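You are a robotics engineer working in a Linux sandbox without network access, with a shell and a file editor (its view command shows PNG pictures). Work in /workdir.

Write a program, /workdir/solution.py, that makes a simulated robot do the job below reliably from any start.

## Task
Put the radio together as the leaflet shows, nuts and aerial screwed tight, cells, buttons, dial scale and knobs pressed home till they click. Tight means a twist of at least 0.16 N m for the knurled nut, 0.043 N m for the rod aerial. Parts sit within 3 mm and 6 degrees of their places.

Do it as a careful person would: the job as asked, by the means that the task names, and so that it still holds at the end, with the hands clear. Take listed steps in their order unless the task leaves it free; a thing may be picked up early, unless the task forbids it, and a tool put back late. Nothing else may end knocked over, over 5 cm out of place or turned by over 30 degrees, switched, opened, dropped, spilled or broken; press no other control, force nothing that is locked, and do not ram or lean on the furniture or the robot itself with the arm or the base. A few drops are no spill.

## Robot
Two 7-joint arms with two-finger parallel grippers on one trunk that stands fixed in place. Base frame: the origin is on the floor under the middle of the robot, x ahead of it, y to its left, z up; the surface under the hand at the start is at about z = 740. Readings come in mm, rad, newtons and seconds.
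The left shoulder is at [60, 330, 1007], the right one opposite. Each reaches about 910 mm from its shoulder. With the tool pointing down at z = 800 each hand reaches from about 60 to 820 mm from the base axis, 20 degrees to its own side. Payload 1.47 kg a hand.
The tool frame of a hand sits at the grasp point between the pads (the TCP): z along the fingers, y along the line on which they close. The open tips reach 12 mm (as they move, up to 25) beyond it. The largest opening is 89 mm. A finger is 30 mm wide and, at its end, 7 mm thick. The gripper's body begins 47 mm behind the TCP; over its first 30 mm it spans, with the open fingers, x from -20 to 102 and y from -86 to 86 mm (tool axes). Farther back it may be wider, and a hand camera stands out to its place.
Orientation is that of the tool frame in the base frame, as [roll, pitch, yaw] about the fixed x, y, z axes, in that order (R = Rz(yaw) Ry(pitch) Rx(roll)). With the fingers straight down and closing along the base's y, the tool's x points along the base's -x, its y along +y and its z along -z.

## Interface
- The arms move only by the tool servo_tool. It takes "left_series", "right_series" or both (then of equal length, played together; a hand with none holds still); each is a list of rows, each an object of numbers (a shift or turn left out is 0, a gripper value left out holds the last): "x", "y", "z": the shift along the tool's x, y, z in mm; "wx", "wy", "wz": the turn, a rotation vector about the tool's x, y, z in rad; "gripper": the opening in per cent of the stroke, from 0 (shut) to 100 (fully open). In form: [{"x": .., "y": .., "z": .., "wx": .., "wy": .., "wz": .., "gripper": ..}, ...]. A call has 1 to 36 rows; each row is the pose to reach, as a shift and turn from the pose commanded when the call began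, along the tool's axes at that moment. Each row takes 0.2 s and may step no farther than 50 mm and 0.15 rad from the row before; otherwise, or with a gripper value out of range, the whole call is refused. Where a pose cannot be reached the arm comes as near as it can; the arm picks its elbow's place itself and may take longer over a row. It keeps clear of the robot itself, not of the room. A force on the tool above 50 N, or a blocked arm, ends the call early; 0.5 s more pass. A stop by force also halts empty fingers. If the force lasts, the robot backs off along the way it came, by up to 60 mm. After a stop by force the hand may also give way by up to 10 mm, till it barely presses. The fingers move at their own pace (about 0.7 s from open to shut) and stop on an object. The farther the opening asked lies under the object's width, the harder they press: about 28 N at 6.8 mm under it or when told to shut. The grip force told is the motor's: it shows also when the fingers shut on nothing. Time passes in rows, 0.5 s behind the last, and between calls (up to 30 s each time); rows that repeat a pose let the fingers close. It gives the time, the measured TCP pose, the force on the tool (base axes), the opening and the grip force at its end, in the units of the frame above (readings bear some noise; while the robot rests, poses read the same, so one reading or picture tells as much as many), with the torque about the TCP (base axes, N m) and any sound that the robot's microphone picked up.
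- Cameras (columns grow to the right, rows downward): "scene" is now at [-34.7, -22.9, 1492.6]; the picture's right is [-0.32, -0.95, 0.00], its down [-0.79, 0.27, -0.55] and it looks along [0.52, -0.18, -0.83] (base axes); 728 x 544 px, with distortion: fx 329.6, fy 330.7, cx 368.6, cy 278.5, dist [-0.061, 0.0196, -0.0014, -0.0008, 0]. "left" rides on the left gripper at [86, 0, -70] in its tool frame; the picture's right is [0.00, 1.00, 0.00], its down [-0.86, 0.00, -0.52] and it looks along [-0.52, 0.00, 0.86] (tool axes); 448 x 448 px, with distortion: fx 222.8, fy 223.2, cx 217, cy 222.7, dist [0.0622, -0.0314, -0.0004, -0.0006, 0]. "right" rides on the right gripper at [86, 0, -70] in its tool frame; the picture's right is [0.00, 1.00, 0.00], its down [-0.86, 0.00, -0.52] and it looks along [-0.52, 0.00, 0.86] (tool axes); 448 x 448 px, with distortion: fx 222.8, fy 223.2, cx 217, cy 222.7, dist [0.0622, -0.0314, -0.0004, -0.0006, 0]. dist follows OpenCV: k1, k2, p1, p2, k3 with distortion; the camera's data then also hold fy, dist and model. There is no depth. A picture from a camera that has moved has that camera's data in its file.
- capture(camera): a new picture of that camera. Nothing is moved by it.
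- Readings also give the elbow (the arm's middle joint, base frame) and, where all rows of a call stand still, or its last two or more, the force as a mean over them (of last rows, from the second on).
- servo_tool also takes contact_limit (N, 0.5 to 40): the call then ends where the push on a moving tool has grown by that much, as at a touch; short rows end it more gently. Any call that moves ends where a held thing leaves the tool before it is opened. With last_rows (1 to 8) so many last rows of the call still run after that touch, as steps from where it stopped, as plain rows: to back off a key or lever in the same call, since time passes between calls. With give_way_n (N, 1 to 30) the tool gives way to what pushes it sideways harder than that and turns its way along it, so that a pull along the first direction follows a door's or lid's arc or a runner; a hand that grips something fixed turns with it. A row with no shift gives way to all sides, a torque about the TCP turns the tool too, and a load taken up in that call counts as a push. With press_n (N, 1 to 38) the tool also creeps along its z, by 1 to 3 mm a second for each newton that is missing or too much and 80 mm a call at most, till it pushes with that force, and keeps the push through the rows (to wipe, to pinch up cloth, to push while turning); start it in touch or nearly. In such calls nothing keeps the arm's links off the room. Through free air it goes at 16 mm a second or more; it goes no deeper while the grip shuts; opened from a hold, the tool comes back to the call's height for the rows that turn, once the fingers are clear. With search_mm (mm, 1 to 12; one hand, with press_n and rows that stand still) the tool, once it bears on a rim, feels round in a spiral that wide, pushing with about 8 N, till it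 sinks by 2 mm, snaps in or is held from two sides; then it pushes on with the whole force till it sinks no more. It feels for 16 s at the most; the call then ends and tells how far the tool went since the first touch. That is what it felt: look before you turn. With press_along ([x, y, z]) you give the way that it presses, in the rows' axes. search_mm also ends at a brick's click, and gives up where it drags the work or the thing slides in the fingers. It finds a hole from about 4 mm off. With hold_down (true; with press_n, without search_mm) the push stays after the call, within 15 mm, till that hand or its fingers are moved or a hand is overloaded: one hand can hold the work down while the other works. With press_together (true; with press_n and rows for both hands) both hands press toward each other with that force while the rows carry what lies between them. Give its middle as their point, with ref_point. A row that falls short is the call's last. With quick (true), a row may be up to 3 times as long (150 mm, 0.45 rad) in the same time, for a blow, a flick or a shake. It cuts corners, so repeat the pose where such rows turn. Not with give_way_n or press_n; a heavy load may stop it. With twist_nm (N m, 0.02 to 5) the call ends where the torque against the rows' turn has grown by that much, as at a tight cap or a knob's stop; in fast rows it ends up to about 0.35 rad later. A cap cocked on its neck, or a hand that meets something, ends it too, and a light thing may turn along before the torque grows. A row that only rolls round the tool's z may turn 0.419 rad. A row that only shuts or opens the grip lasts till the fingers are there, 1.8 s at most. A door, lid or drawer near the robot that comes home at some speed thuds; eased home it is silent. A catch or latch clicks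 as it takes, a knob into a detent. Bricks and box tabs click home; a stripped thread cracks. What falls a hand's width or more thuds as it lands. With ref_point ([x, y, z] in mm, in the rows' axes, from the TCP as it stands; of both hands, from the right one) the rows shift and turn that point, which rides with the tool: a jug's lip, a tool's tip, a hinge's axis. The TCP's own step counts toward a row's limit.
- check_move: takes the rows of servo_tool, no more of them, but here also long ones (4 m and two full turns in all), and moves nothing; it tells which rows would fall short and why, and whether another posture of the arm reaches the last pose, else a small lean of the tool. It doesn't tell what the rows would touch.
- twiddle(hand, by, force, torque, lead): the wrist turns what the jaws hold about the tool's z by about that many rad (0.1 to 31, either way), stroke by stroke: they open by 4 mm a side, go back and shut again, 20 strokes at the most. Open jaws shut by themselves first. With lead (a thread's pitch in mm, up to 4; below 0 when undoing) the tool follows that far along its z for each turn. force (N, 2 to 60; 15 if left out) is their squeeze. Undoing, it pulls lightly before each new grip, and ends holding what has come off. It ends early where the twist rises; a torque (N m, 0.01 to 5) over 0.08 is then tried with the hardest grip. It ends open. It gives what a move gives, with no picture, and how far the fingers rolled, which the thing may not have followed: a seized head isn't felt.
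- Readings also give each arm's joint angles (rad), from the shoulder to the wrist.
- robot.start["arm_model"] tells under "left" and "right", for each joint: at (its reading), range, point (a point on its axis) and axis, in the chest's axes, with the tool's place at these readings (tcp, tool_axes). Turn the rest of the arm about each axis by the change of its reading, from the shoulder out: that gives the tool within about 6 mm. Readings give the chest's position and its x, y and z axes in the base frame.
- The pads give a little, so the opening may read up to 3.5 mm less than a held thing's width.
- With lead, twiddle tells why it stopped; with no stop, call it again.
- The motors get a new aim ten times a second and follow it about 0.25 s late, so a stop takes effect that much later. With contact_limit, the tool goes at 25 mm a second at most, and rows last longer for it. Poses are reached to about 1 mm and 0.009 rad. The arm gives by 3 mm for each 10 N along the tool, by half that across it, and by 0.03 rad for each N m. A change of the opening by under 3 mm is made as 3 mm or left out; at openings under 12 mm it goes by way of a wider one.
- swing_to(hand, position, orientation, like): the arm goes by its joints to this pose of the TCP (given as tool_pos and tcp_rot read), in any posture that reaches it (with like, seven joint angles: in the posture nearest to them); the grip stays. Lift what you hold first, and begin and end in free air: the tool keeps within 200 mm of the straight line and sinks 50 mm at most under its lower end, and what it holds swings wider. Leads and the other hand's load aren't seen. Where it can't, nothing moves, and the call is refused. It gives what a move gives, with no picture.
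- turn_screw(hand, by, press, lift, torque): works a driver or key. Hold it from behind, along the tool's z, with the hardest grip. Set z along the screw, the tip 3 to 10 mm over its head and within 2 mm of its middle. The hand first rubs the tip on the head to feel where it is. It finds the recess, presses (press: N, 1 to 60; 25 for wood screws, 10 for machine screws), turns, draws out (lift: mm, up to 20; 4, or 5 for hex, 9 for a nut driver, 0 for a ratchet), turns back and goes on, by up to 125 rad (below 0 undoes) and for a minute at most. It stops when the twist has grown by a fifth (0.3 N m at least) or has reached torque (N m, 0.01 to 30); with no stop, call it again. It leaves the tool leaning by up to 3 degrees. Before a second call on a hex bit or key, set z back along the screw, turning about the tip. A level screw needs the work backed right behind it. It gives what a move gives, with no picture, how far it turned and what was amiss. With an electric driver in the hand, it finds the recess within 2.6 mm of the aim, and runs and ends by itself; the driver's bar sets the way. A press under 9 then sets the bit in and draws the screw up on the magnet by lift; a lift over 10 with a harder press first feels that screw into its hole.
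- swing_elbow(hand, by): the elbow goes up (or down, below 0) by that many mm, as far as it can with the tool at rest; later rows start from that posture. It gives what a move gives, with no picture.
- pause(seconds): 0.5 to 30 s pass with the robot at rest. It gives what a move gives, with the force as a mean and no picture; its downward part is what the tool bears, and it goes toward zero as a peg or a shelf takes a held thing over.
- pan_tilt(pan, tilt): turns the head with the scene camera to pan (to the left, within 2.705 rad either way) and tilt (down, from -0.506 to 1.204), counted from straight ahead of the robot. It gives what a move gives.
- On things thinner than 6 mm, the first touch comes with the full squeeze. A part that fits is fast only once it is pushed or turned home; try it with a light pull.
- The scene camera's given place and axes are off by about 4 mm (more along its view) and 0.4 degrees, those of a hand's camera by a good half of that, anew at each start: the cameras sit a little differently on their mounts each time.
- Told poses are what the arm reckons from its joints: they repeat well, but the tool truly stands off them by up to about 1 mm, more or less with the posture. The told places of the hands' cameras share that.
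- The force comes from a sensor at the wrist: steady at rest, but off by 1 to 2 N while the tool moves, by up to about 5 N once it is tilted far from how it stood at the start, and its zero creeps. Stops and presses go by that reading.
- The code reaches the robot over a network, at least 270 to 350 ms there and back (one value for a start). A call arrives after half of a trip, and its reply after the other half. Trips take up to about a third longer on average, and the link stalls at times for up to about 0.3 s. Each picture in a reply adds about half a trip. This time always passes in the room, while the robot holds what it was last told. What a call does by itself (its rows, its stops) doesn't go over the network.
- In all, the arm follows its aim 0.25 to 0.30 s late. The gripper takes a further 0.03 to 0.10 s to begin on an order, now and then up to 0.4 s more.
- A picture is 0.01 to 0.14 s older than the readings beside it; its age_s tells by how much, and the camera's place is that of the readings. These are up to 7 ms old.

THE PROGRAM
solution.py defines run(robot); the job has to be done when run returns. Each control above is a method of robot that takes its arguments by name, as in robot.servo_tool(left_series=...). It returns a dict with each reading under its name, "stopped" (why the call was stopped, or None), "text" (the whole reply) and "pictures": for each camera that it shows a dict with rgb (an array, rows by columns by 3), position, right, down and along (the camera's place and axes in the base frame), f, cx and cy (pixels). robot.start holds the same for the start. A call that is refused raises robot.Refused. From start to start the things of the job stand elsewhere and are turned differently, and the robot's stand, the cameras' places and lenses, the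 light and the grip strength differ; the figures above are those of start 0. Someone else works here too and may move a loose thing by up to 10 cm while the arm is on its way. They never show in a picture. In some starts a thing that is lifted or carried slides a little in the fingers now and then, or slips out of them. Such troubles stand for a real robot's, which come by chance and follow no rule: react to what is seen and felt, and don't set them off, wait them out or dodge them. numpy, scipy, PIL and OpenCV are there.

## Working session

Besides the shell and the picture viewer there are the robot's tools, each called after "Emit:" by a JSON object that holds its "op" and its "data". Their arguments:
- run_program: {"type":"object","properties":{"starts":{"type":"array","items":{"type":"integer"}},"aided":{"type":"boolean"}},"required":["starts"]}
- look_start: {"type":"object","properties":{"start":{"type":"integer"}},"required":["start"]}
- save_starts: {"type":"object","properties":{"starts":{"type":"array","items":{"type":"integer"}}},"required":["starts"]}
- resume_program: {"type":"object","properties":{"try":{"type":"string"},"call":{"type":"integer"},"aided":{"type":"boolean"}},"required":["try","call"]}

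Start 0 reads:
clock: 0.0
left_tool_pos: [318.4, 28.7, 1138.1]
left_tcp_rot: [-3.14, 0.0, -3.142]
left_force: [0.0, 0.0, 0.0]
left_wrist_torque: [0.0, 0.0, 0.0]
left_gripper_width: 88.8
left_grasp_force: 0.1
left_joint angles: [0.777, -0.248, 0.072, 1.808, 0.019, 1.58, -2.297]
left_elbow: [41.9, 341.9, 1304.1]
right_tool_pos: [358.0, -293.0, 1103.3]
right_tcp_rot: [3.142, 0.0, -3.14]
right_force: [0.0, 0.0, 0.0]
right_wrist_torque: [0.0, 0.0, 0.0]
right_gripper_width: 88.8
right_grasp_force: 0.0
right_joint angles: [1.293, -0.897, -0.665, 2.142, -0.513, 1.751, -2.405]
right_elbow: [36.0, -534.1, 1222.0]
chest position: [-0.0, 0.0, 1007.2]
chest axes: [[1.0, 0.0004, 0.0], [-0.0004, 1.0, 0.0], [0.0, 0.0, 1.0]]
head pan, tilt: [-0.328, 0.988]
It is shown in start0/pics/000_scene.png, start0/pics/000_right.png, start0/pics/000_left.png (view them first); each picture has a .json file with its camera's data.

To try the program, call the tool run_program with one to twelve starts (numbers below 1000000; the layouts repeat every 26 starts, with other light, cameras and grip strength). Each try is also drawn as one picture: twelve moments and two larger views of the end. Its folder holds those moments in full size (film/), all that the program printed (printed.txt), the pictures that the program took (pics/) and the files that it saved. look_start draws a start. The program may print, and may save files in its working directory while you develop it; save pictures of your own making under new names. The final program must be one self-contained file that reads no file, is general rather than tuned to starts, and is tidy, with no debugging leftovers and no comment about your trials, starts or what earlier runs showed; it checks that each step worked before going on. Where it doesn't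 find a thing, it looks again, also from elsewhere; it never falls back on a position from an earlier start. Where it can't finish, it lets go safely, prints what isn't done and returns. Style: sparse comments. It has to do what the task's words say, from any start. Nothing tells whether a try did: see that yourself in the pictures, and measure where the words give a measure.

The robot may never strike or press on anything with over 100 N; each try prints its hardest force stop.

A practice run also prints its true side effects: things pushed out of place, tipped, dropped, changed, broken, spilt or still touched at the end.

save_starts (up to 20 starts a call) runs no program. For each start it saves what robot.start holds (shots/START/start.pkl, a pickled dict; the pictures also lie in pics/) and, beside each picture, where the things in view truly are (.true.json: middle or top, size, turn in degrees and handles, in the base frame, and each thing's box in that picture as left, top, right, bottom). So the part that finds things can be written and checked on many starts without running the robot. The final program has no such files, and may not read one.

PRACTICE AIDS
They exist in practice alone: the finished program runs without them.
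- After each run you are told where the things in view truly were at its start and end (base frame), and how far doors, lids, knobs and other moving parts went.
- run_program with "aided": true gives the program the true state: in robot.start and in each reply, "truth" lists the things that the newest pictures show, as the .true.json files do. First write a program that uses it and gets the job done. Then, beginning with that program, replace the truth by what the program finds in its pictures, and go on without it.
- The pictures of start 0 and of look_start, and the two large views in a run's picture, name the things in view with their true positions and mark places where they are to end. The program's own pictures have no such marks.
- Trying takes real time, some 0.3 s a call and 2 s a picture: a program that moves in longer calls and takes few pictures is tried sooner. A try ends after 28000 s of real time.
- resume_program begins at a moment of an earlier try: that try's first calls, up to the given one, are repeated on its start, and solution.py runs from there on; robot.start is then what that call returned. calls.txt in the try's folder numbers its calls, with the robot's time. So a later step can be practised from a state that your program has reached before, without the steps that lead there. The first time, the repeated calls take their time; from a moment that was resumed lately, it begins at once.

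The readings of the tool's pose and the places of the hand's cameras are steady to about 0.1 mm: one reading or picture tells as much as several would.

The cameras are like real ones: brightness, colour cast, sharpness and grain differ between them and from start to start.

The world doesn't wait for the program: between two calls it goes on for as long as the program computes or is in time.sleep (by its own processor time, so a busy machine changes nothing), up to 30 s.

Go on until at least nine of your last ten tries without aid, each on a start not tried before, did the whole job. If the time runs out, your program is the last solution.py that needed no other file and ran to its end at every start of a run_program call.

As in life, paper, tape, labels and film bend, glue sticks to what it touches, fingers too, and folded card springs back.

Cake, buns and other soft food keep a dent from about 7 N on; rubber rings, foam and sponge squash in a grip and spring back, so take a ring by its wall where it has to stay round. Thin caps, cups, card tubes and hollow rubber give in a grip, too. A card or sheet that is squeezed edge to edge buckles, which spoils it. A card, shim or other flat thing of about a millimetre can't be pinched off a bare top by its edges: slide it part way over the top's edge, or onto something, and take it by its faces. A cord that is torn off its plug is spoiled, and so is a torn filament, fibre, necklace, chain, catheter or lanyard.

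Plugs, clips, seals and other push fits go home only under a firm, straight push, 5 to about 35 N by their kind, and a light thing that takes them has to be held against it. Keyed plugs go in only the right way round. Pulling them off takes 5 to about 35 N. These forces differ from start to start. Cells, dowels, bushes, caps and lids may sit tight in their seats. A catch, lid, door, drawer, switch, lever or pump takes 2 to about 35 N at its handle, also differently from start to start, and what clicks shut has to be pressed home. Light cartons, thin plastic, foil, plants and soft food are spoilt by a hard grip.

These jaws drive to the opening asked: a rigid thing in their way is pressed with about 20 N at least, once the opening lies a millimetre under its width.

```bash
cd /workdir; ls -laR . | head -50; cat start0/pics/*.json | head -150; nproc; free -g; python3 -V
```

```text
.:
total 16
drwxr-xr-x  4 agent agent 4096 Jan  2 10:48 .
drwxr-xr-x 22 root  root  4096 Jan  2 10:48 ..
drwxr-xr-x  2 agent agent 4096 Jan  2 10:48 pics
drwxr-xr-x  3 agent agent 4096 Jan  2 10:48 start0

./pics:
total 8
drwxr-xr-x 2 agent agent 4096 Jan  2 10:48 .
drwxr-xr-x 4 agent agent 4096 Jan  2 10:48 ..

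./start0:
total 12
drwxr-xr-x 3 agent agent 4096 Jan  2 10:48 .
drwxr-xr-x 4 agent agent 4096 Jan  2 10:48 ..
drwxr-xr-x 2 agent agent 4096 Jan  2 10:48 pics

./start0/pics:
total 1072
drwxr-xr-x 2 agent agent   4096 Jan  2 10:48 .
drwxr-xr-x 3 agent agent   4096 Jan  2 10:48 ..
-rw-r--r-- 1 agent agent    273 Jan  1  1970 000_left.json
-rw-r--r-- 1 agent agent 313917 Jan  1  1970 000_left.png
-rw-r--r-- 1 agent agent    273 Jan  1  1970 000_right.json
-rw-r--r-- 1 agent agent 259346 Jan  1  1970 000_right.png
-rw-r--r-- 1 agent agent    274 Jan  1  1970 000_scene.json
-rw-r--r-- 1 agent agent 496022 Jan  1  1970 000_scene.png
{"position": [233.3, 29.0, 1209.2], "right": [-0.0002, 1.0, -0.0021], "down": [0.8559, 0.0013, 0.5172], "along": [0.5172, -0.0017, -0.8559], "f": 222.8, "cx": 217.0, "cy": 222.7, "fy": 223.2, "dist": [0.0622, -0.0314, -0.0004, -0.0006, 0], "model": "radial", "age_s": 0.05}{"position": [272.7, -293.1, 1173.7], "right": [-0.002, 1.0, -0.0001], "down": [0.8556, 0.0018, 0.5177], "along": [0.5177, 0.001, -0.8556], "f": 222.8, "cx": 217.0, "cy": 222.7, "fy": 223.2, "dist": [0.0622, -0.0314, -0.0004, -0.0006, 0], "model": "radial", "age_s": 0.046}{"position": [-34.7, -22.9, 1492.6], "right": [-0.3213, -0.947, 0.0], "down": [-0.7903, 0.2682, -0.5509], "along": [0.5217, -0.177, -0.8346], "f": 329.6, "cx": 368.6, "cy": 278.5, "fy": 330.7, "dist": [-0.061, 0.0196, -0.0014, -0.0008, 0], "model": "radial", "age_s": 0.051}2
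               total        used        free      shared  buff/cache   available
Mem:               3           0           3           0           0           3
Swap:              0           0           0
Python 3.13.15
```

View /workdir/start0/pics/000_scene.png

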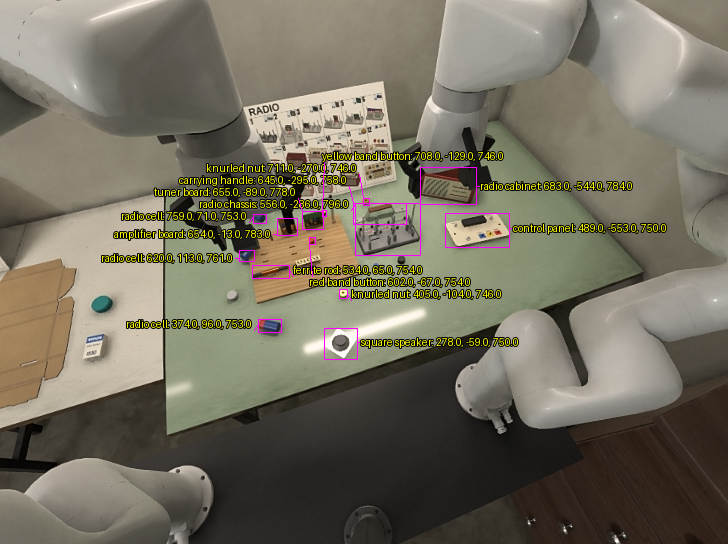

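View /workdir/start0/pics/000_right.png

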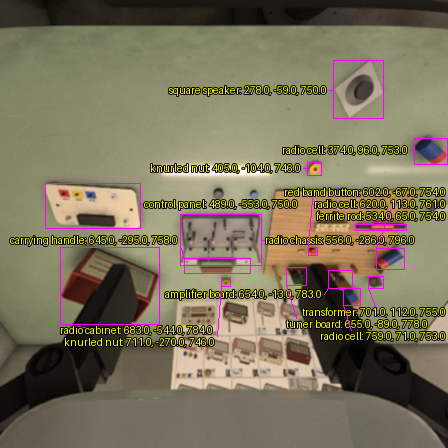

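View /workdir/start0/pics/000_left.png

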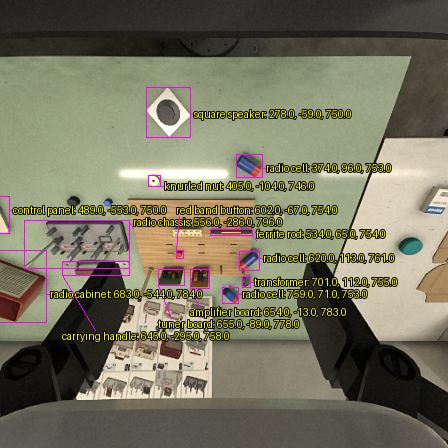

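Emit:
{"op": "save_starts", "data": {"starts": [0,1,2,3,4,5,6,7,8,9,10,11,12]}}

```text
shots/0: start.pkl, pics/000_scene.true.json, pics/000_right.true.json, pics/000_left.true.json
shots/1: start.pkl, pics/000_scene.true.json, pics/000_right.true.json, pics/000_left.true.json
shots/2: start.pkl, pics/000_scene.true.json, pics/000_right.true.json, pics/000_left.true.json
shots/3: start.pkl, pics/000_scene.true.json, pics/000_right.true.json, pics/000_left.true.json
shots/4: start.pkl, pics/000_scene.true.json, pics/000_right.true.json, pics/000_left.true.json
shots/5: start.pkl, pics/000_scene.true.json, pics/000_right.true.json, pics/000_left.true.json
shots/6: start.pkl, pics/000_scene.true.json, pics/000_right.true.json, pics/000_left.true.json
shots/7: start.pkl, pics/000_scene.true.json, pics/000_right.true.json, pics/000_left.true.json
shots/8: start.pkl, pics/000_scene.true.json, pics/000_right.true.json, pics/000_left.true.json
shots/9: start.pkl, pics/000_scene.true.json, pics/000_right.true.json, pics/000_left.true.json
shots/10: start.pkl, pics/000_scene.true.json, pics/000_right.true.json, pics/000_left.true.json
shots/11: start.pkl, pics/000_scene.true.json, pics/000_right.true.json, pics/000_left.true.json
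shots/12: start.pkl, pics/000_scene.true.json, pics/000_right.true.json, pics/000_left.true.json
```

Emit:
{"op": "look_start", "data": {"start": 1}}

```text
clock: 0.0
left_tool_pos: [385.7, -68.7, 1102.4]
left_tcp_rot: [-3.14, 0.0, 3.141]
left_force: [0.0, 0.0, 0.0]
left_wrist_torque: [0.0, 0.0, 0.0]
left_gripper_width: 88.8
left_grasp_force: 0.1
left_joint angles: [0.705, 0.141, 0.199, 1.485, -0.028, 1.517, -2.236]
left_elbow: [123.0, 261.9, 1289.8]
right_tool_pos: [405.5, -496.3, 1096.3]
right_tcp_rot: [3.141, 0.0, -3.141]
right_force: [0.0, 0.0, 0.0]
right_wrist_torque: [0.0, 0.0, 0.0]
right_gripper_width: 88.8
right_grasp_force: 0.0
right_joint angles: [-1.166, -0.391, 0.571, 1.986, 0.208, 1.491, 2.494]
right_elbow: [58.1, -254.0, 1294.9]
chest position: [0.0, -0.1, 1007.1]
chest axes: [[1.0, 0.0, 0.0], [0.0, 1.0, 0.0], [0.0, 0.0, 1.0]]
head pan, tilt: [-0.375, 0.944]
pictures: runs/002_start1/pics/000_scene.png, runs/002_start1/pics/000_right.png, runs/002_start1/pics/000_left.png
```

```bash
cd /workdir; for c in scene right left; do echo $c; python3 -c "
import json
d=json.load(open('shots/0/pics/000_$c.true.json'))
if isinstance(d,dict):
    for k,v in d.items(): print(k,v)
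else:
    for v in d: print(v)
"; done; python3 -c "
import pickle
d=pickle.load(open('shots/0/start.pkl','rb'))
for k,v in d.items():
    if k=='pictures':
        for c,p in v.items(): print(c,{a:b for a,b in p.items() if a!='rgb'})
    else: print(k,v)
"; pip list 2>/dev/null
```

```text
scene
time_s 0.0
things [{'name': 'radio chassis', 'centre': [556.0, -286.0, 796.0], 'size': [178.0, 92.0, 113.0], 'yaw': -90.0, 'tilt': 0, 'foot_top_z': [740.0, 853.0], 'box': [355, 203, 420, 255]}, {'name': 'transformer', 'centre': [701.0, 112.0, 755.0], 'size': [24.0, 13.0, 22.0], 'yaw': -24.0, 'tilt': 24, 'foot_top_z': [740.0, 770.0]}, {'name': 'square speaker', 'centre': [278.0, -59.0, 750.0], 'size': [58.0, 21.0, 58.0], 'yaw': -140.0, 'tilt': 90, 'foot_top_z': [740.0, 760.0], 'box': [324, 328, 357, 359]}, {'name': 'amplifier board', 'centre': [654.0, -13.0, 783.0], 'size': [44.0, 10.0, 70.0], 'yaw': -90.0, 'tilt': 3, 'foot_top_z': [748.0, 818.0], 'box': [277, 218, 297, 235]}, {'name': 'tuner board', 'centre': [655.0, -89.0, 778.0], 'size': [56.0, 10.0, 60.0], 'yaw': -90.0, 'tilt': 2, 'foot_top_z': [748.0, 808.0], 'box': [302, 211, 323, 229]}, {'name': 'ferrite rod', 'centre': [534.0, 65.0, 754.0], 'size': [100.0, 13.0, 13.0], 'yaw': -90.0, 'tilt': 0, 'foot_top_z': [748.0, 761.0], 'box': [252, 265, 289, 278]}, {'name': 'radio cabinet', 'centre': [683.0, -544.0, 784.0], 'size': [178.0, 92.0, 88.0], 'yaw': -123.0, 'tilt': 0, 'foot_top_z': [740.0, 828.0], 'box': [420, 167, 476, 204]}, {'name': 'control panel', 'centre': [489.0, -553.0, 750.0], 'size': [178.0, 92.0, 21.0], 'yaw': 86.0, 'tilt': 0, 'foot_top_z': [740.0, 761.0], 'box': [445, 213, 509, 247]}, {'name': 'carrying handle', 'centre': [645.0, -295.0, 758.0], 'size': [172.0, 16.0, 37.0], 'yaw': -90.0, 'tilt': 0, 'foot_top_z':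 [740.0, 777.0], 'box': [353, 203, 406, 224]}, {'name': 'radio cell', 'centre': [759.0, 71.0, 753.0], 'size': [49.0, 25.0, 25.0], 'yaw': 39.0, 'tilt': 0, 'foot_top_z': [740.0, 765.0], 'box': [253, 214, 266, 223]}, {'name': 'radio cell', 'centre': [374.0, 96.0, 753.0], 'size': [49.0, 25.0, 25.0], 'yaw': 59.0, 'tilt': 0, 'foot_top_z': [740.0, 765.0], 'box': [258, 319, 281, 332]}, {'name': 'radio cell', 'centre': [620.0, 113.0, 761.0], 'size': [49.0, 25.0, 25.0], 'yaw': -40.0, 'tilt': 0, 'foot_top_z': [748.0, 773.0], 'box': [239, 250, 254, 261]}, {'name': 'knurled nut', 'centre': [711.0, -270.0, 746.0], 'size': [22.0, 22.0, 13.0], 'yaw': 161.0, 'tilt': 0, 'foot_top_z': [740.0, 753.0], 'box': [363, 198, 369, 205]}, {'name': 'knurled nut', 'centre': [405.0, -104.0, 746.0], 'size': [22.0, 22.0, 13.0], 'yaw': 156.0, 'tilt': 0, 'foot_top_z': [740.0, 753.0], 'box': [339, 289, 347, 298]}, {'name': 'red band button', 'centre': [602.0, -67.0, 754.0], 'size': [16.0, 16.0, 13.0], 'yaw': -171.0, 'tilt': 0, 'foot_top_z': [748.0, 761.0], 'box': [309, 237, 315, 244]}, {'name': 'yellow band button', 'centre': [708.0, -129.0, 746.0], 'size': [16.0, 16.0, 13.0], 'yaw': -19.0, 'tilt': 0, 'foot_top_z': [740.0, 753.0], 'box': [322, 210, 326, 216]}]
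right
time_s 0.0
things [{'name': 'radio chassis', 'centre': [556.0, -286.0, 796.0], 'size': [178.0, 92.0, 113.0], 'yaw': -90.0, 'tilt': 0, 'foot_top_z': [740.0, 853.0], 'box': [180, 214, 261, 265]}, {'name': 'transformer', 'centre': [701.0, 112.0, 755.0], 'size': [24.0, 13.0, 22.0], 'yaw': -24.0, 'tilt': 24, 'foot_top_z': [740.0, 770.0], 'box': [368, 276, 383, 288]}, {'name': 'square speaker', 'centre': [278.0, -59.0, 750.0], 'size': [58.0, 21.0, 58.0], 'yaw': -140.0, 'tilt': 90, 'foot_top_z': [740.0, 760.0], 'box': [333, 60, 383, 118]}, {'name': 'amplifier board', 'centre': [654.0, -13.0, 783.0], 'size': [44.0, 10.0, 70.0], 'yaw': -90.0, 'tilt': 3, 'foot_top_z': [748.0, 818.0], 'box': [328, 270, 352, 288]}, {'name': 'tuner board', 'centre': [655.0, -89.0, 778.0], 'size': [56.0, 10.0, 60.0], 'yaw': -90.0, 'tilt': 2, 'foot_top_z': [748.0, 808.0], 'box': [286, 267, 306, 285]}, {'name': 'ferrite rod', 'centre': [534.0, 65.0, 754.0], 'size': [100.0, 13.0, 13.0], 'yaw': -90.0, 'tilt': 0, 'foot_top_z': [748.0, 761.0], 'box': [355, 224, 406, 230]}, {'name': 'radio cabinet', 'centre': [683.0, -544.0, 784.0], 'size': [178.0, 92.0, 88.0], 'yaw': -123.0, 'tilt': 0, 'foot_top_z': [740.0, 828.0], 'box': [60, 247, 159, 324]}, {'name': 'control panel', 'centre': [489.0, -553.0, 750.0], 'size': [178.0, 92.0, 21.0], 'yaw': 86.0, 'tilt': 0, 'foot_top_z': [740.0, 761.0], 'box': [45, 183, 140, 228]}, {'name': 'carrying handle', 'centre': [645.0, -295.0, 758.0], 'size': [172.0, 16.0, 37.0], 'yaw': -90.0, 'tilt': 0, 'foot_top_z': [740.0, 777.0], 'box': [184, 258, 250, 273]}, {'name': 'radio cell', 'centre': [759.0, 71.0, 753.0], 'size': [49.0, 25.0, 25.0], 'yaw': 39.0, 'tilt': 0, 'foot_top_z': [740.0, 765.0], 'box': [343, 288, 360, 305]}, {'name': 'radio cell', 'centre': [374.0, 96.0, 753.0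], 'size': [49.0, 25.0, 25.0], 'yaw': 59.0, 'tilt': 0, 'foot_top_z': [740.0, 765.0], 'box': [414, 138, 447, 164]}, {'name': 'radio cell', 'centre': [620.0, 113.0, 761.0], 'size': [49.0, 25.0, 25.0], 'yaw': -40.0, 'tilt': 0, 'foot_top_z': [748.0, 773.0], 'box': [376, 248, 404, 269]}, {'name': 'knurled nut', 'centre': [711.0, -270.0, 746.0], 'size': [22.0, 22.0, 13.0], 'yaw': 161.0, 'tilt': 0, 'foot_top_z': [740.0, 753.0], 'box': [221, 277, 230, 286]}, {'name': 'knurled nut', 'centre': [405.0, -104.0, 746.0], 'size': [22.0, 22.0, 13.0], 'yaw': 156.0, 'tilt': 0, 'foot_top_z': [740.0, 753.0], 'box': [307, 162, 321, 175]}, {'name': 'red band button', 'centre': [602.0, -67.0, 754.0], 'size': [16.0, 16.0, 13.0], 'yaw': -171.0, 'tilt': 0, 'foot_top_z': [748.0, 761.0], 'box': [308, 247, 317, 255]}, {'name': 'yellow band button', 'centre': [708.0, -129.0, 746.0], 'size': [16.0, 16.0, 13.0], 'yaw': -19.0, 'tilt': 0, 'foot_top_z': [740.0, 753.0]}]
left
time_s 0.0
things [{'name': 'radio chassis', 'centre': [556.0, -286.0, 796.0], 'size': [178.0, 92.0, 113.0], 'yaw': -90.0, 'tilt': 0, 'foot_top_z': [740.0, 853.0], 'box': [24, 220, 129, 268]}, {'name': 'transformer', 'centre': [701.0, 112.0, 755.0], 'size': [24.0, 13.0, 22.0], 'yaw': -24.0, 'tilt': 24, 'foot_top_z': [740.0, 770.0], 'box': [242, 276, 250, 287]}, {'name': 'square speaker', 'centre': [278.0, -59.0, 750.0], 'size': [58.0, 21.0, 58.0], 'yaw': -140.0, 'tilt': 90, 'foot_top_z': [740.0, 760.0], 'box': [146, 87, 190, 137]}, {'name': 'amplifier board', 'centre': [654.0, -13.0, 783.0], 'size': [44.0, 10.0, 70.0], 'yaw': -90.0, 'tilt': 3, 'foot_top_z': [748.0, 818.0], 'box': [190, 269, 209, 288]}, {'name': 'tuner board', 'centre': [655.0, -89.0, 778.0], 'size': [56.0, 10.0, 60.0], 'yaw': -90.0, 'tilt': 2, 'foot_top_z': [748.0, 808.0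], 'box': [158, 269, 184, 285]}, {'name': 'ferrite rod', 'centre': [534.0, 65.0, 754.0], 'size': [100.0, 13.0, 13.0], 'yaw': -90.0, 'tilt': 0, 'foot_top_z': [748.0, 761.0], 'box': [210, 229, 252, 235]}, {'name': 'radio cabinet', 'centre': [683.0, -544.0, 784.0], 'size': [178.0, 92.0, 88.0], 'yaw': -123.0, 'tilt': 0, 'foot_top_z': [740.0, 828.0], 'box': [-29, 250, 46, 322]}, {'name': 'control panel', 'centre': [489.0, -553.0, 750.0], 'size': [178.0, 92.0, 21.0], 'yaw': 86.0, 'tilt': 0, 'foot_top_z': [740.0, 761.0], 'box': [-29, 196, 9, 233]}, {'name': 'carrying handle', 'centre': [645.0, -295.0, 758.0], 'size': [172.0, 16.0, 37.0], 'yaw': -90.0, 'tilt': 0, 'foot_top_z': [740.0, 777.0], 'box': [62, 261, 129, 275]}, {'name': 'radio cell', 'centre': [759.0, 71.0, 753.0], 'size': [49.0, 25.0, 25.0], 'yaw': 39.0, 'tilt': 0, 'foot_top_z': [740.0, 765.0], 'box': [222, 287, 238, 303]}, {'name': 'radio cell', 'centre': [374.0, 96.0, 753.0], 'size': [49.0, 25.0, 25.0], 'yaw': 59.0, 'tilt': 0, 'foot_top_z': [740.0, 765.0], 'box': [236, 154, 262, 177]}, {'name': 'radio cell', 'centre': [620.0, 113.0, 761.0], 'size': [49.0, 25.0, 25.0], 'yaw': -40.0, 'tilt': 0, 'foot_top_z': [748.0, 773.0], 'box': [239, 251, 259, 270]}, {'name': 'knurled nut', 'centre': [711.0, -270.0, 746.0], 'size': [22.0, 22.0, 13.0], 'yaw': 161.0, 'tilt': 0, 'foot_top_z': [740.0, 753.0]}, {'name': 'knurled nut', 'centre': [405.0, -104.0, 746.0], 'size': [22.0, 22.0, 13.0], 'yaw': 156.0, 'tilt': 0, 'foot_top_z': [740.0, 753.0], 'box': [148, 175, 160, 186]}, {'name': 'red band button', 'centre': [602.0, -67.0, 754.0], 'size': [16.0, 16.0, 13.0], 'yaw': -171.0, 'tilt': 0, 'foot_top_z': [748.0, 761.0], 'box': [176, 250, 183, 258]}, {'name': 'yellow band button', 'centre': [708.0, -129.0, 746.0], 'size': [16.0, 16.0, 13.0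], 'yaw': -19.0, 'tilt': 0, 'foot_top_z': [740.0, 753.0]}]
stopped None
text clock: 0.0
left_tool_pos: [318.4, 28.7, 1138.1]
left_tcp_rot: [-3.14, 0.0, -3.142]
left_force: [0.0, 0.0, 0.0]
left_wrist_torque: [0.0, 0.0, 0.0]
left_gripper_width: 88.8
left_grasp_force: 0.1
left_joint angles: [0.777, -0.248, 0.072, 1.808, 0.019, 1.58, -2.297]
left_elbow: [41.9, 341.9, 1304.1]
right_tool_pos: [358.0, -293.0, 1103.3]
right_tcp_rot: [3.142, 0.0, -3.14]
right_force: [0.0, 0.0, 0.0]
right_wrist_torque: [0.0, 0.0, 0.0]
right_gripper_width: 88.8
right_grasp_force: 0.0
right_joint angles: [1.293, -0.897, -0.665, 2.142, -0.513, 1.751, -2.405]
right_elbow: [36.0, -534.1, 1222.0]
chest position: [-0.0, 0.0, 1007.2]
chest axes: [[1.0, 0.0004, 0.0], [-0.0004, 1.0, 0.0], [0.0, 0.0, 1.0]]
head pan, tilt: [-0.328, 0.988]
clock 0.0
left_tool_pos [318.4, 28.7, 1138.1]
left_tcp_rot [-3.14, 0.0, -3.142]
left_force [0.0, 0.0, 0.0]
left_wrist_torque [0.0, 0.0, 0.0]
left_gripper_width 88.8
left_grasp_force 0.1
left_joint angles [0.777, -0.248, 0.072, 1.808, 0.019, 1.58, -2.297]
left_elbow [41.9, 341.9, 1304.1]
right_tool_pos [358.0, -293.0, 1103.3]
right_tcp_rot [3.142, 0.0, -3.14]
right_force [0.0, 0.0, 0.0]
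right_wrist_torque [0.0, 0.0, 0.0]
right_gripper_width 88.8
right_grasp_force 0.0
right_joint angles [1.293, -0.897, -0.665, 2.142, -0.513, 1.751, -2.405]
right_elbow [36.0, -534.1, 1222.0]
chest position [-0.0, 0.0, 1007.2]
chest axes [[1.0, 0.0004, 0.0], [-0.0004, 1.0, 0.0], [0.0, 0.0, 1.0]]
head pan, tilt [-0.328, 0.988]
scene {'position': array([ -34.7,  -22.9, 1492.6]), 'right': array([-0.3213, -0.947 ,  0.    ]), 'down': array([-0.7903,  0.2682, -0.5509]), 'along': array([ 0.5217, -0.177 , -0.8346]), 'f': 329.6, 'cx': 368.6, 'cy': 278.5, 'fy': 330.7, 'dist': array([-0.061 ,  0.0196, -0.0014, -0.0008,  0.    ]), 'model': 'radial', 'age_s': 0.051}
right {'position': array([ 272.7, -293.1, 1173.7]), 'right': array([-2.e-03,  1.e+00, -1.e-04]), 'down': array([0.8556, 0.0018, 0.5177]), 'along': array([ 0.5177,  0.001 , -0.8556]), 'f': 222.8, 'cx': 217.0, 'cy': 222.7, 'fy': 223.2, 'dist': array([ 0.0622, -0.0314, -0.0004, -0.0006,  0.    ]), 'model': 'radial', 'age_s': 0.046}
left {'position': array([ 233.3,   29. , 1209.2]), 'right': array([-2.0e-04,  1.0e+00, -2.1e-03]), 'down': array([0.8559, 0.0013, 0.5172]), 'along': array([ 0.5172, -0.0017, -0.8559]), 'f': 222.8, 'cx': 217.0, 'cy': 222.7, 'fy': 223.2, 'dist': array([ 0.0622, -0.0314, -0.0004, -0.0006,  0.    ]), 'model': 'radial', 'age_s': 0.05}
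arm_model {'left': {'at': [0.7758, -0.24819, 0.07121, 1.80816, 0.0185, 1.58005, -2.29738], 'range': [[-3.05433, 3.05433], [-2.02458, 2.05949], [-3.05433, 3.05433], [-0.05236, 3.15905], [-3.05433, 3.05433], [-1.65806, 3.10669], [-3.05433, 3.05433]], 'point': [[60.0, 330.0, 0.0], [60.0, 330.0, 0.0], [8.6, 380.4, 284.0], [42.3, 342.2, 296.9], [268.1, 85.7, 377.9], [268.1, 85.7, 377.9], [318.5, 28.7, 280.9]], 'axis': [[0.0, 0.0, -1.0], [0.7003, 0.7139, 0.0], [0.1753, -0.172, -0.9694], [0.7477, 0.6638, 0.0175], [-0.6637, 0.7479, -0.0102], [0.7479, 0.6638, -0.001], [0.0001, 0.0014, 1.0]], 'slides': [False, False, False, False, False, False, False], 'tcp': [318.5, 28.5, 131.1], 'tool_axes': [[-1.0, 0.0007, 0.0001], [0.0007, 1.0, -0.0014], [-0.0001, -0.0014, -1.0]]}, 'right': {'at': [1.29399, -0.89745, -0.66567, 2.14187, -0.51295, 1.75126, -2.40541], 'range': [[-3.05433, 3.05433], [-2.02458, 2.05949], [-3.05433, 3.05433], [-0.05236, 3.15905], [-3.05433, 3.05433], [-1.65806, 3.10669], [-3.05433, 3.05433]], 'point': [[60.0, -330.0, 0.0], [60.0, -330.0, 0.0], [-2.6, -550.3, 182.7], [35.6, -534.4, 215.0], [301.6, -344.3, 343.1], [301.6, -344.3, 343.1], [357.9, -293.1, 246.2]], 'axis': [[0.0, 0.0, 1.0], [-0.9619, 0.2733, 0.0], [-0.2137, -0.752, 0.6236], [-0.6512, 0.5854, 0.4829], [0.7281, 0.6613, 0.1802], [-0.6724, 0.7402, 0.0002], [0.0004, 0.0007, -1.0]], 'slides': [False, False, False, False, False, False, False], 'tcp': [357.9, -293.0, 96.4], 'tool_axes': [[-1.0, -0.0012, -0.0004], [-0.0012, 1.0, 0.0007], [0.0004, 0.0007, -1.0]]}}
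```

View /workdir/runs/002_start1/pics/000_scene.png

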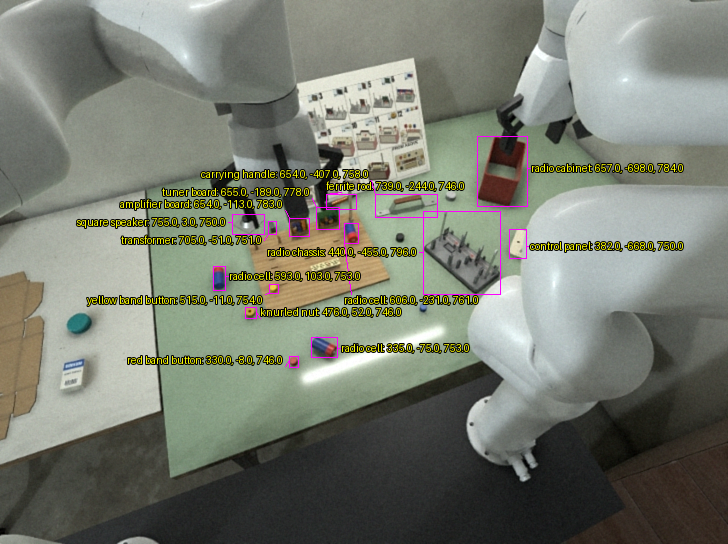

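```bash
cd /workdir; ls shots/0/pics; mkdir -p tmp; python3 -c "
from PIL import Image
im=Image.open('shots/0/pics/000_scene.png').crop((200,70,560,370)).resize((1440,1200),Image.LANCZOS); im.save('tmp/a.png')
W=Image.new('RGB',(4*500,3*400))
for i in range(12):
    im=Image.open(f'shots/{i+1}/pics/000_scene.png').crop((130,30,630,430))
    W.paste(im,((i%4)*500,(i//4)*400))
W.save('tmp/b.png')
"
```

```text
000_left.json
000_left.png
000_left.true.json
000_right.json
000_right.png
000_right.true.json
000_scene.json
000_scene.png
000_scene.true.json
```

View /workdir/tmp/a.png

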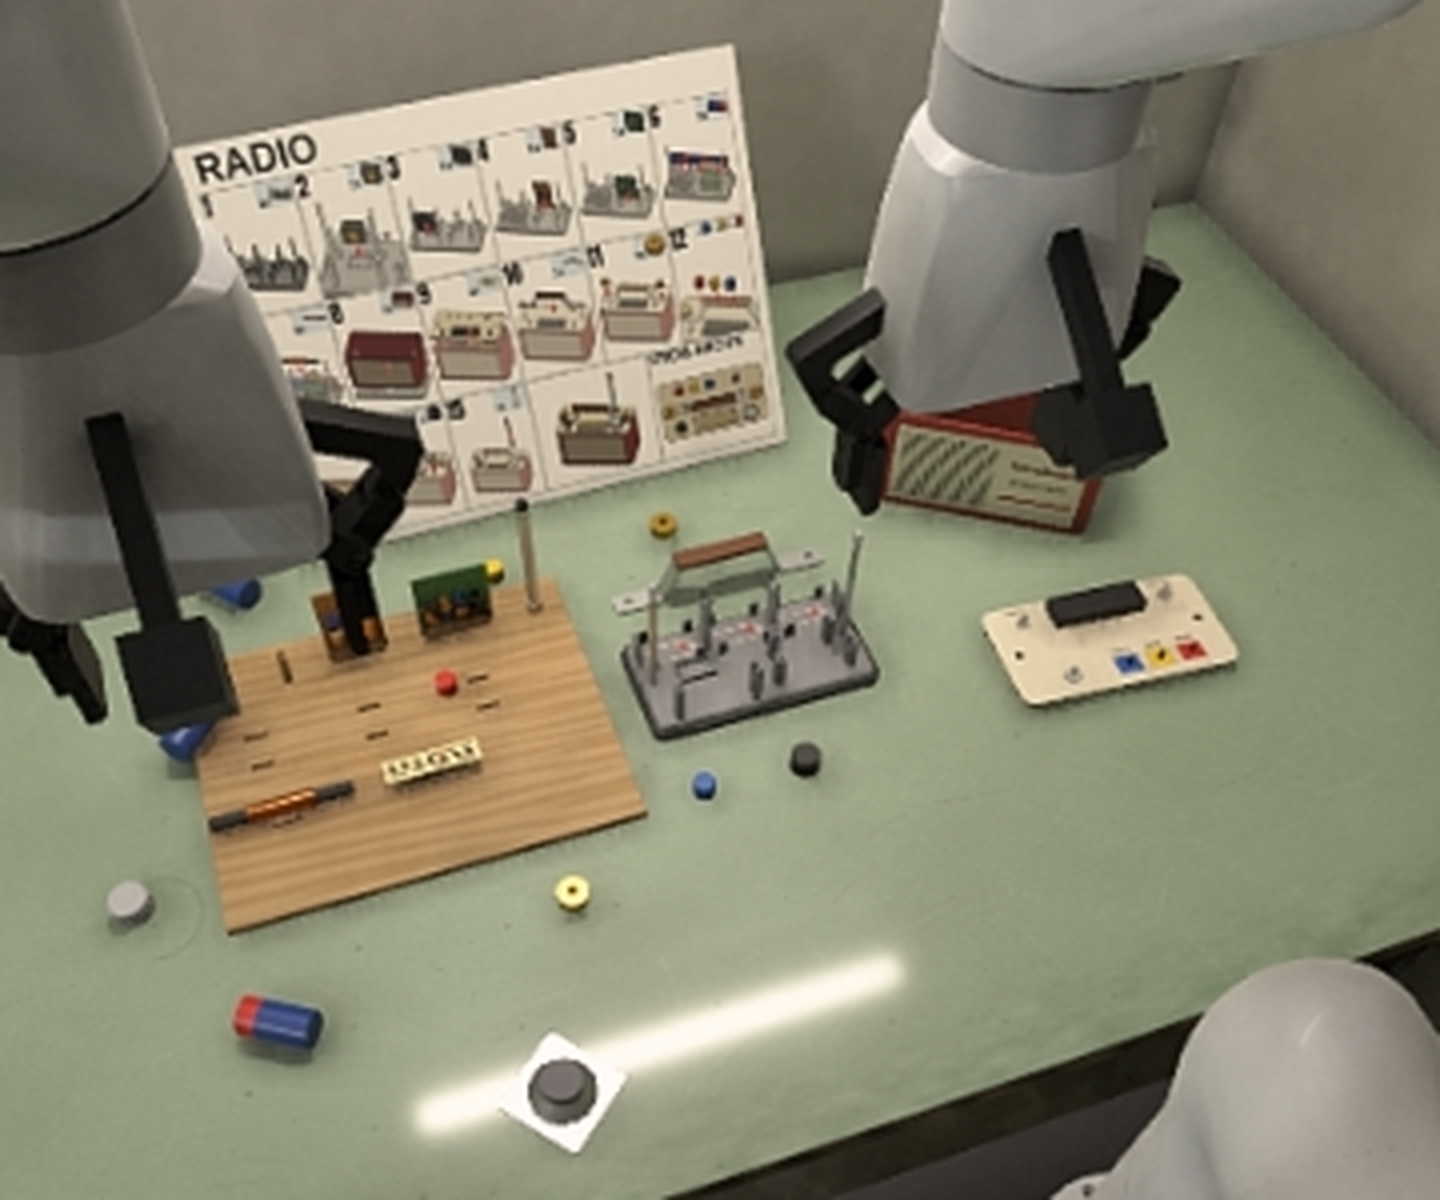

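View /workdir/tmp/b.png

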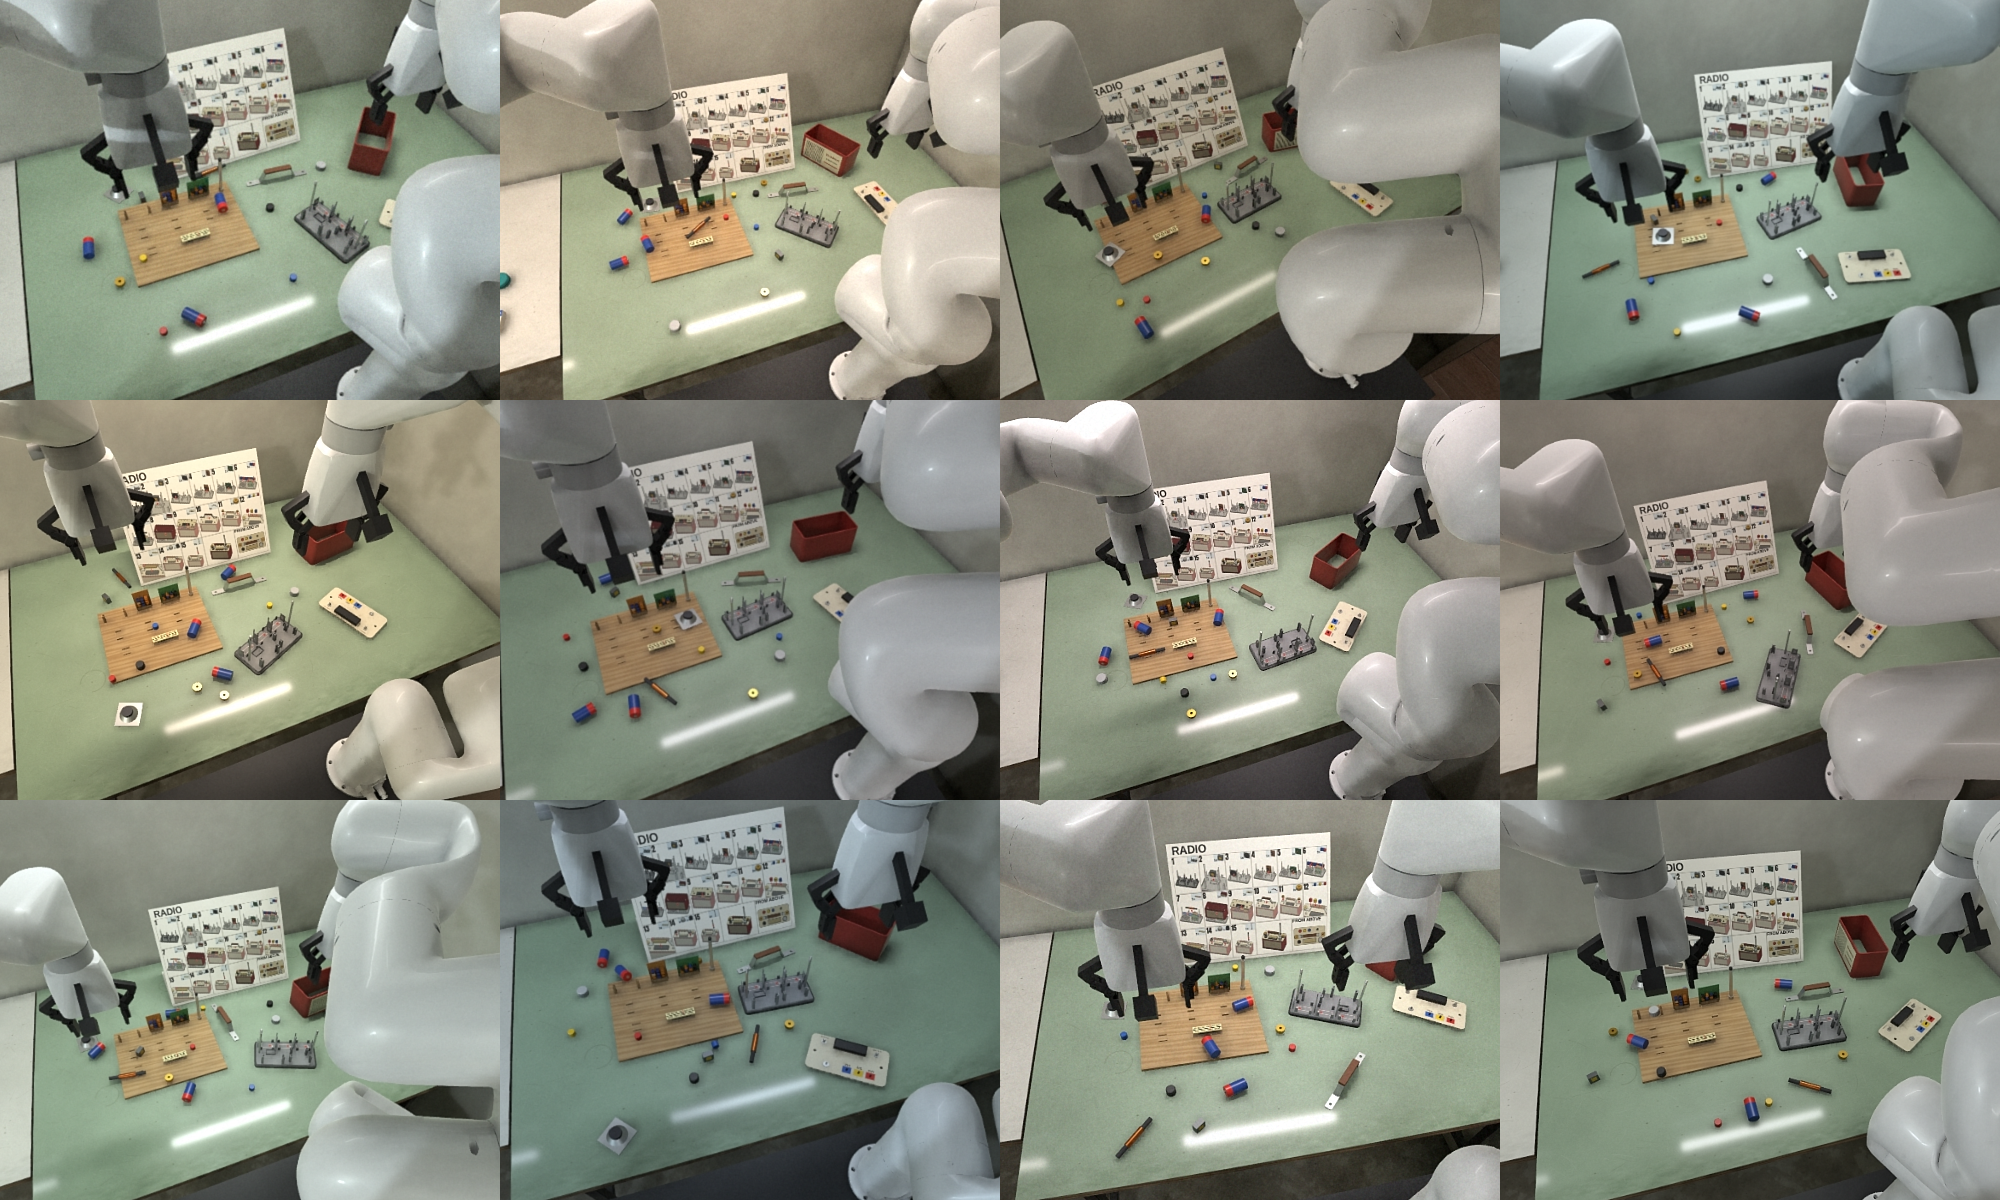

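Emit:
{"op": "save_starts", "data": {"starts": [13,14,15,16,17,18,19,20,21,22,23,24,25]}}

```text
shots/13: start.pkl, pics/000_scene.true.json, pics/000_right.true.json, pics/000_left.true.json
shots/14: start.pkl, pics/000_scene.true.json, pics/000_right.true.json, pics/000_left.true.json
shots/15: start.pkl, pics/000_scene.true.json, pics/000_right.true.json, pics/000_left.true.json
shots/16: start.pkl, pics/000_scene.true.json, pics/000_right.true.json, pics/000_left.true.json
shots/17: start.pkl, pics/000_scene.true.json, pics/000_right.true.json, pics/000_left.true.json
shots/18: start.pkl, pics/000_scene.true.json, pics/000_right.true.json, pics/000_left.true.json
shots/19: start.pkl, pics/000_scene.true.json, pics/000_right.true.json, pics/000_left.true.json
shots/20: start.pkl, pics/000_scene.true.json, pics/000_right.true.json, pics/000_left.true.json
shots/21: start.pkl, pics/000_scene.true.json, pics/000_right.true.json, pics/000_left.true.json
shots/22: start.pkl, pics/000_scene.true.json, pics/000_right.true.json, pics/000_left.true.json
shots/23: start.pkl, pics/000_scene.true.json, pics/000_right.true.json, pics/000_left.true.json
shots/24: start.pkl, pics/000_scene.true.json, pics/000_right.true.json, pics/000_left.true.json
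shots/25: start.pkl, pics/000_scene.true.json, pics/000_right.true.json, pics/000_left.true.json
```

```bash
cd /workdir; cat > cam.py <<'E'
import numpy as np, json, cv2, pickle
from PIL import Image
def load(path):
    d=json.load(open(path.replace('.png','.json')))
    d={k:(np.array(v) if isinstance(v,list) else v) for k,v in d.items()}
    d['rgb']=np.array(Image.open(path).convert('RGB'))
    return d
def KR(p):
    K=np.array([[p['f'],0,p['cx']],[0,p['fy'],p['cy']],[0,0,1.]])
    return K,np.array([p['right'],p['down'],p['along']]),np.array(p['dist'],float)
def ray(p,uv):
    K,R,D=KR(p)
    n=cv2.undistortPoints(np.array(uv,float).reshape(-1,1,2),K,D).reshape(-1,2)
    d=np.c_[n,np.ones(len(n))]@R
    return d/np.linalg.norm(d,axis=1)[:,None]
def onz(p,uv,z):
    d=ray(p,uv); return p['position']+d*((z-p['position'][2])/d[:,2])[:,None]
def proj(p,X):
    K,R,D=KR(p)
    c=(np.asarray(X,float).reshape(-1,3)-p['position'])@R.T
    x=c[:,0]/c[:,2];y=c[:,1]/c[:,2];r=x*x+y*y
    k=1+D[0]*r+D[1]*r*r
    xd=x*k+2*D[2]*x*y+D[3]*(r+2*x*x); yd=y*k+D[2]*(r+2*y*y)+2*D[3]*x*y
    return np.c_[xd*K[0,0]+K[0,2],yd*K[1,1]+K[1,2]]
def tri(obs):
    A=np.zeros((3,3));b=np.zeros(3)
    for p,uv in obs:
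        d=ray(p,uv)[0];M=np.eye(3)-np.outer(d,d);A+=M;b+=M@p['position']
    X=np.linalg.solve(A,b)
    return X,[float(np.linalg.norm(proj(p,X)[0]-uv)) for p,uv in obs]
def plane_view(p,o,u,v,w,h,s):
    a,b=np.meshgrid(np.arange(int(w*s))/s,np.arange(int(h*s))/s)
    X=np.array(o)+a[...,None]*np.array(u)+b[...,None]*np.array(v)
    m=proj(p,X).reshape(*a.shape,2).astype(np.float32)
    return cv2.remap(p['rgb'],m[...,0],m[...,1],cv2.INTER_CUBIC)
E
python3 -c "
from cam import *
s=load('shots/0/pics/000_scene.png');r=load('shots/0/pics/000_right.png')
print(onz(s,[[396,180],[299,204]],740)); print(onz(r,[[172,300]],740))
for uv in ([383,81],[244,106]):
  for z in (950,1000,1050): print(onz(s,[uv],z))
print(onz(s,[[257,303],[361,273],[338,214]],748))
print(onz(s,[[166,433],[642,273],[497,120]],740))
"
```

```text
[[ 787.04809219 -400.95542303  740.        ]
 [ 780.05763781  -61.93349251  740.        ]]
[[ 792.11705169 -420.07782523  740.        ]]
[[1037.67809573 -438.15324374  950.        ]]
[[ 938.85962027 -399.88810886 1000.        ]]
[[ 840.0411448  -361.62297398 1050.        ]]
[[1033.39044498   22.70132778  950.        ]]
[[ 934.96707187   18.49921501 1000.        ]]
[[ 836.54369876   14.29710224 1050.        ]]
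[[ 451.7173615   118.06502937  748.        ]
 [ 454.44570302 -166.89249709  748.        ]
 [ 688.42771277 -167.66248821  748.        ]]
[[ 200.19156995  355.13783583  740.        ]
 [ 200.3496733  -931.27967382  740.        ]
 [1003.65975302 -934.71372088  740.        ]]
```

```bash
cd /workdir; cat > xlib.py <<'E'
import numpy as np, pickle, time
from scipy.spatial.transform import Rotation as Rot
def rz(a): return Rot.from_euler('z',a).as_matrix()
def ry(a): return Rot.from_euler('y',a).as_matrix()
def rx(a): return Rot.from_euler('x',a).as_matrix()
DOWN=np.diag([-1.,1,-1])
CAM=np.array([86.,0,-70]); CAMZ=np.array([-0.5175,0,0.8557])
class X:
    def __init__(s,robot):
        s.r=robot; s.last=robot.start; s.log=[]
    def call(s,name,**k):
        t=time.time()
        r=getattr(s.r,name)(**k)
        if name!='check_move': s.last={**s.last,**r}
        s.log.append((name,k,{a:b for a,b in r.items() if a!='pictures'},list(r.get('pictures',{}))))
        return r
    def pose(s,h):
        return np.array(s.last[h+'_tool_pos'],float),Rot.from_euler('xyz',s.last[h+'_tcp_rot']).as_matrix()
    def rows(s,h,p,R,step=40,turn=0.12,grip=None):
        p0,R0=s.pose(h)
        d=R0.T@(np.array(p)-p0); w=Rot.from_matrix(R0.T@R).as_rotvec()
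        n=max(1,int(np.ceil(max(np.linalg.norm(d)/step,np.linalg.norm(w)/turn))))
        out=[]
        for i in range(1,n+1):
            r=dict(zip(('x','y','z','wx','wy','wz'),map(float,np.r_[d,w]*i/n)))
            if grip is not None: r['gripper']=grip
            out.append(r)
        return out
    def move(s,h,p,R,step=40,turn=0.12,grip=None,hold=0,**k):
        while True:
            rows=s.rows(h,p,R,step,turn,grip)
            if len(rows)+hold<=36:
                r=s.call('servo_tool',**{h+'_series':rows+[rows[-1]]*hold},**k); break
            r=s.call('servo_tool',**{h+'_series':rows[:36]},**k)
            if r['stopped']: break
        q,Q=s.pose(h)
        print('move',h,np.round(p,1),'err',np.round(q-p,1),np.round(Rot.from_matrix(Q@R.T).as_rotvec(),3),r['stopped'],list(r.get('pictures',{})),r['clock'],s.last[h+'_joint angles'])
        return r
    def look(s,h,target,dist,R,**k):
        c=np.array(target)-R@CAMZ*dist
        s.move(h,c-R@CAM,R,**k)
        return s.call('capture',camera=h)
    def save(s):
        pickle.dump(s.log,open('log.pkl','wb'))
E
cat > e1.py <<'E'
def run(robot):
    x=X(robot)
    r=x.move('left',[300,300,1100],DOWN)
    print(r['text']); print(r.keys())
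    r=x.call('capture',camera='scene'); print(r['text'])
    t=np.radians(25)
    up=np.array([np.sin(t),0,np.cos(t)]); o=np.array([787.,-401,740])
    R=ry(np.radians(-25))@DOWN
    x.move('right',[500,-200,1050],R)
    x.look('right',o+up*150+[0,200,0],300,R)
    x.look('right',o+up*150+[0,100,0],250,R)
    x.look('right',o+up*150+[0,300,0],250,R)
    x.move('right',[500,-200,1050],R)
    x.save()
E
cat xlib.py e1.py > solution.py
```

```text
(no output)
```

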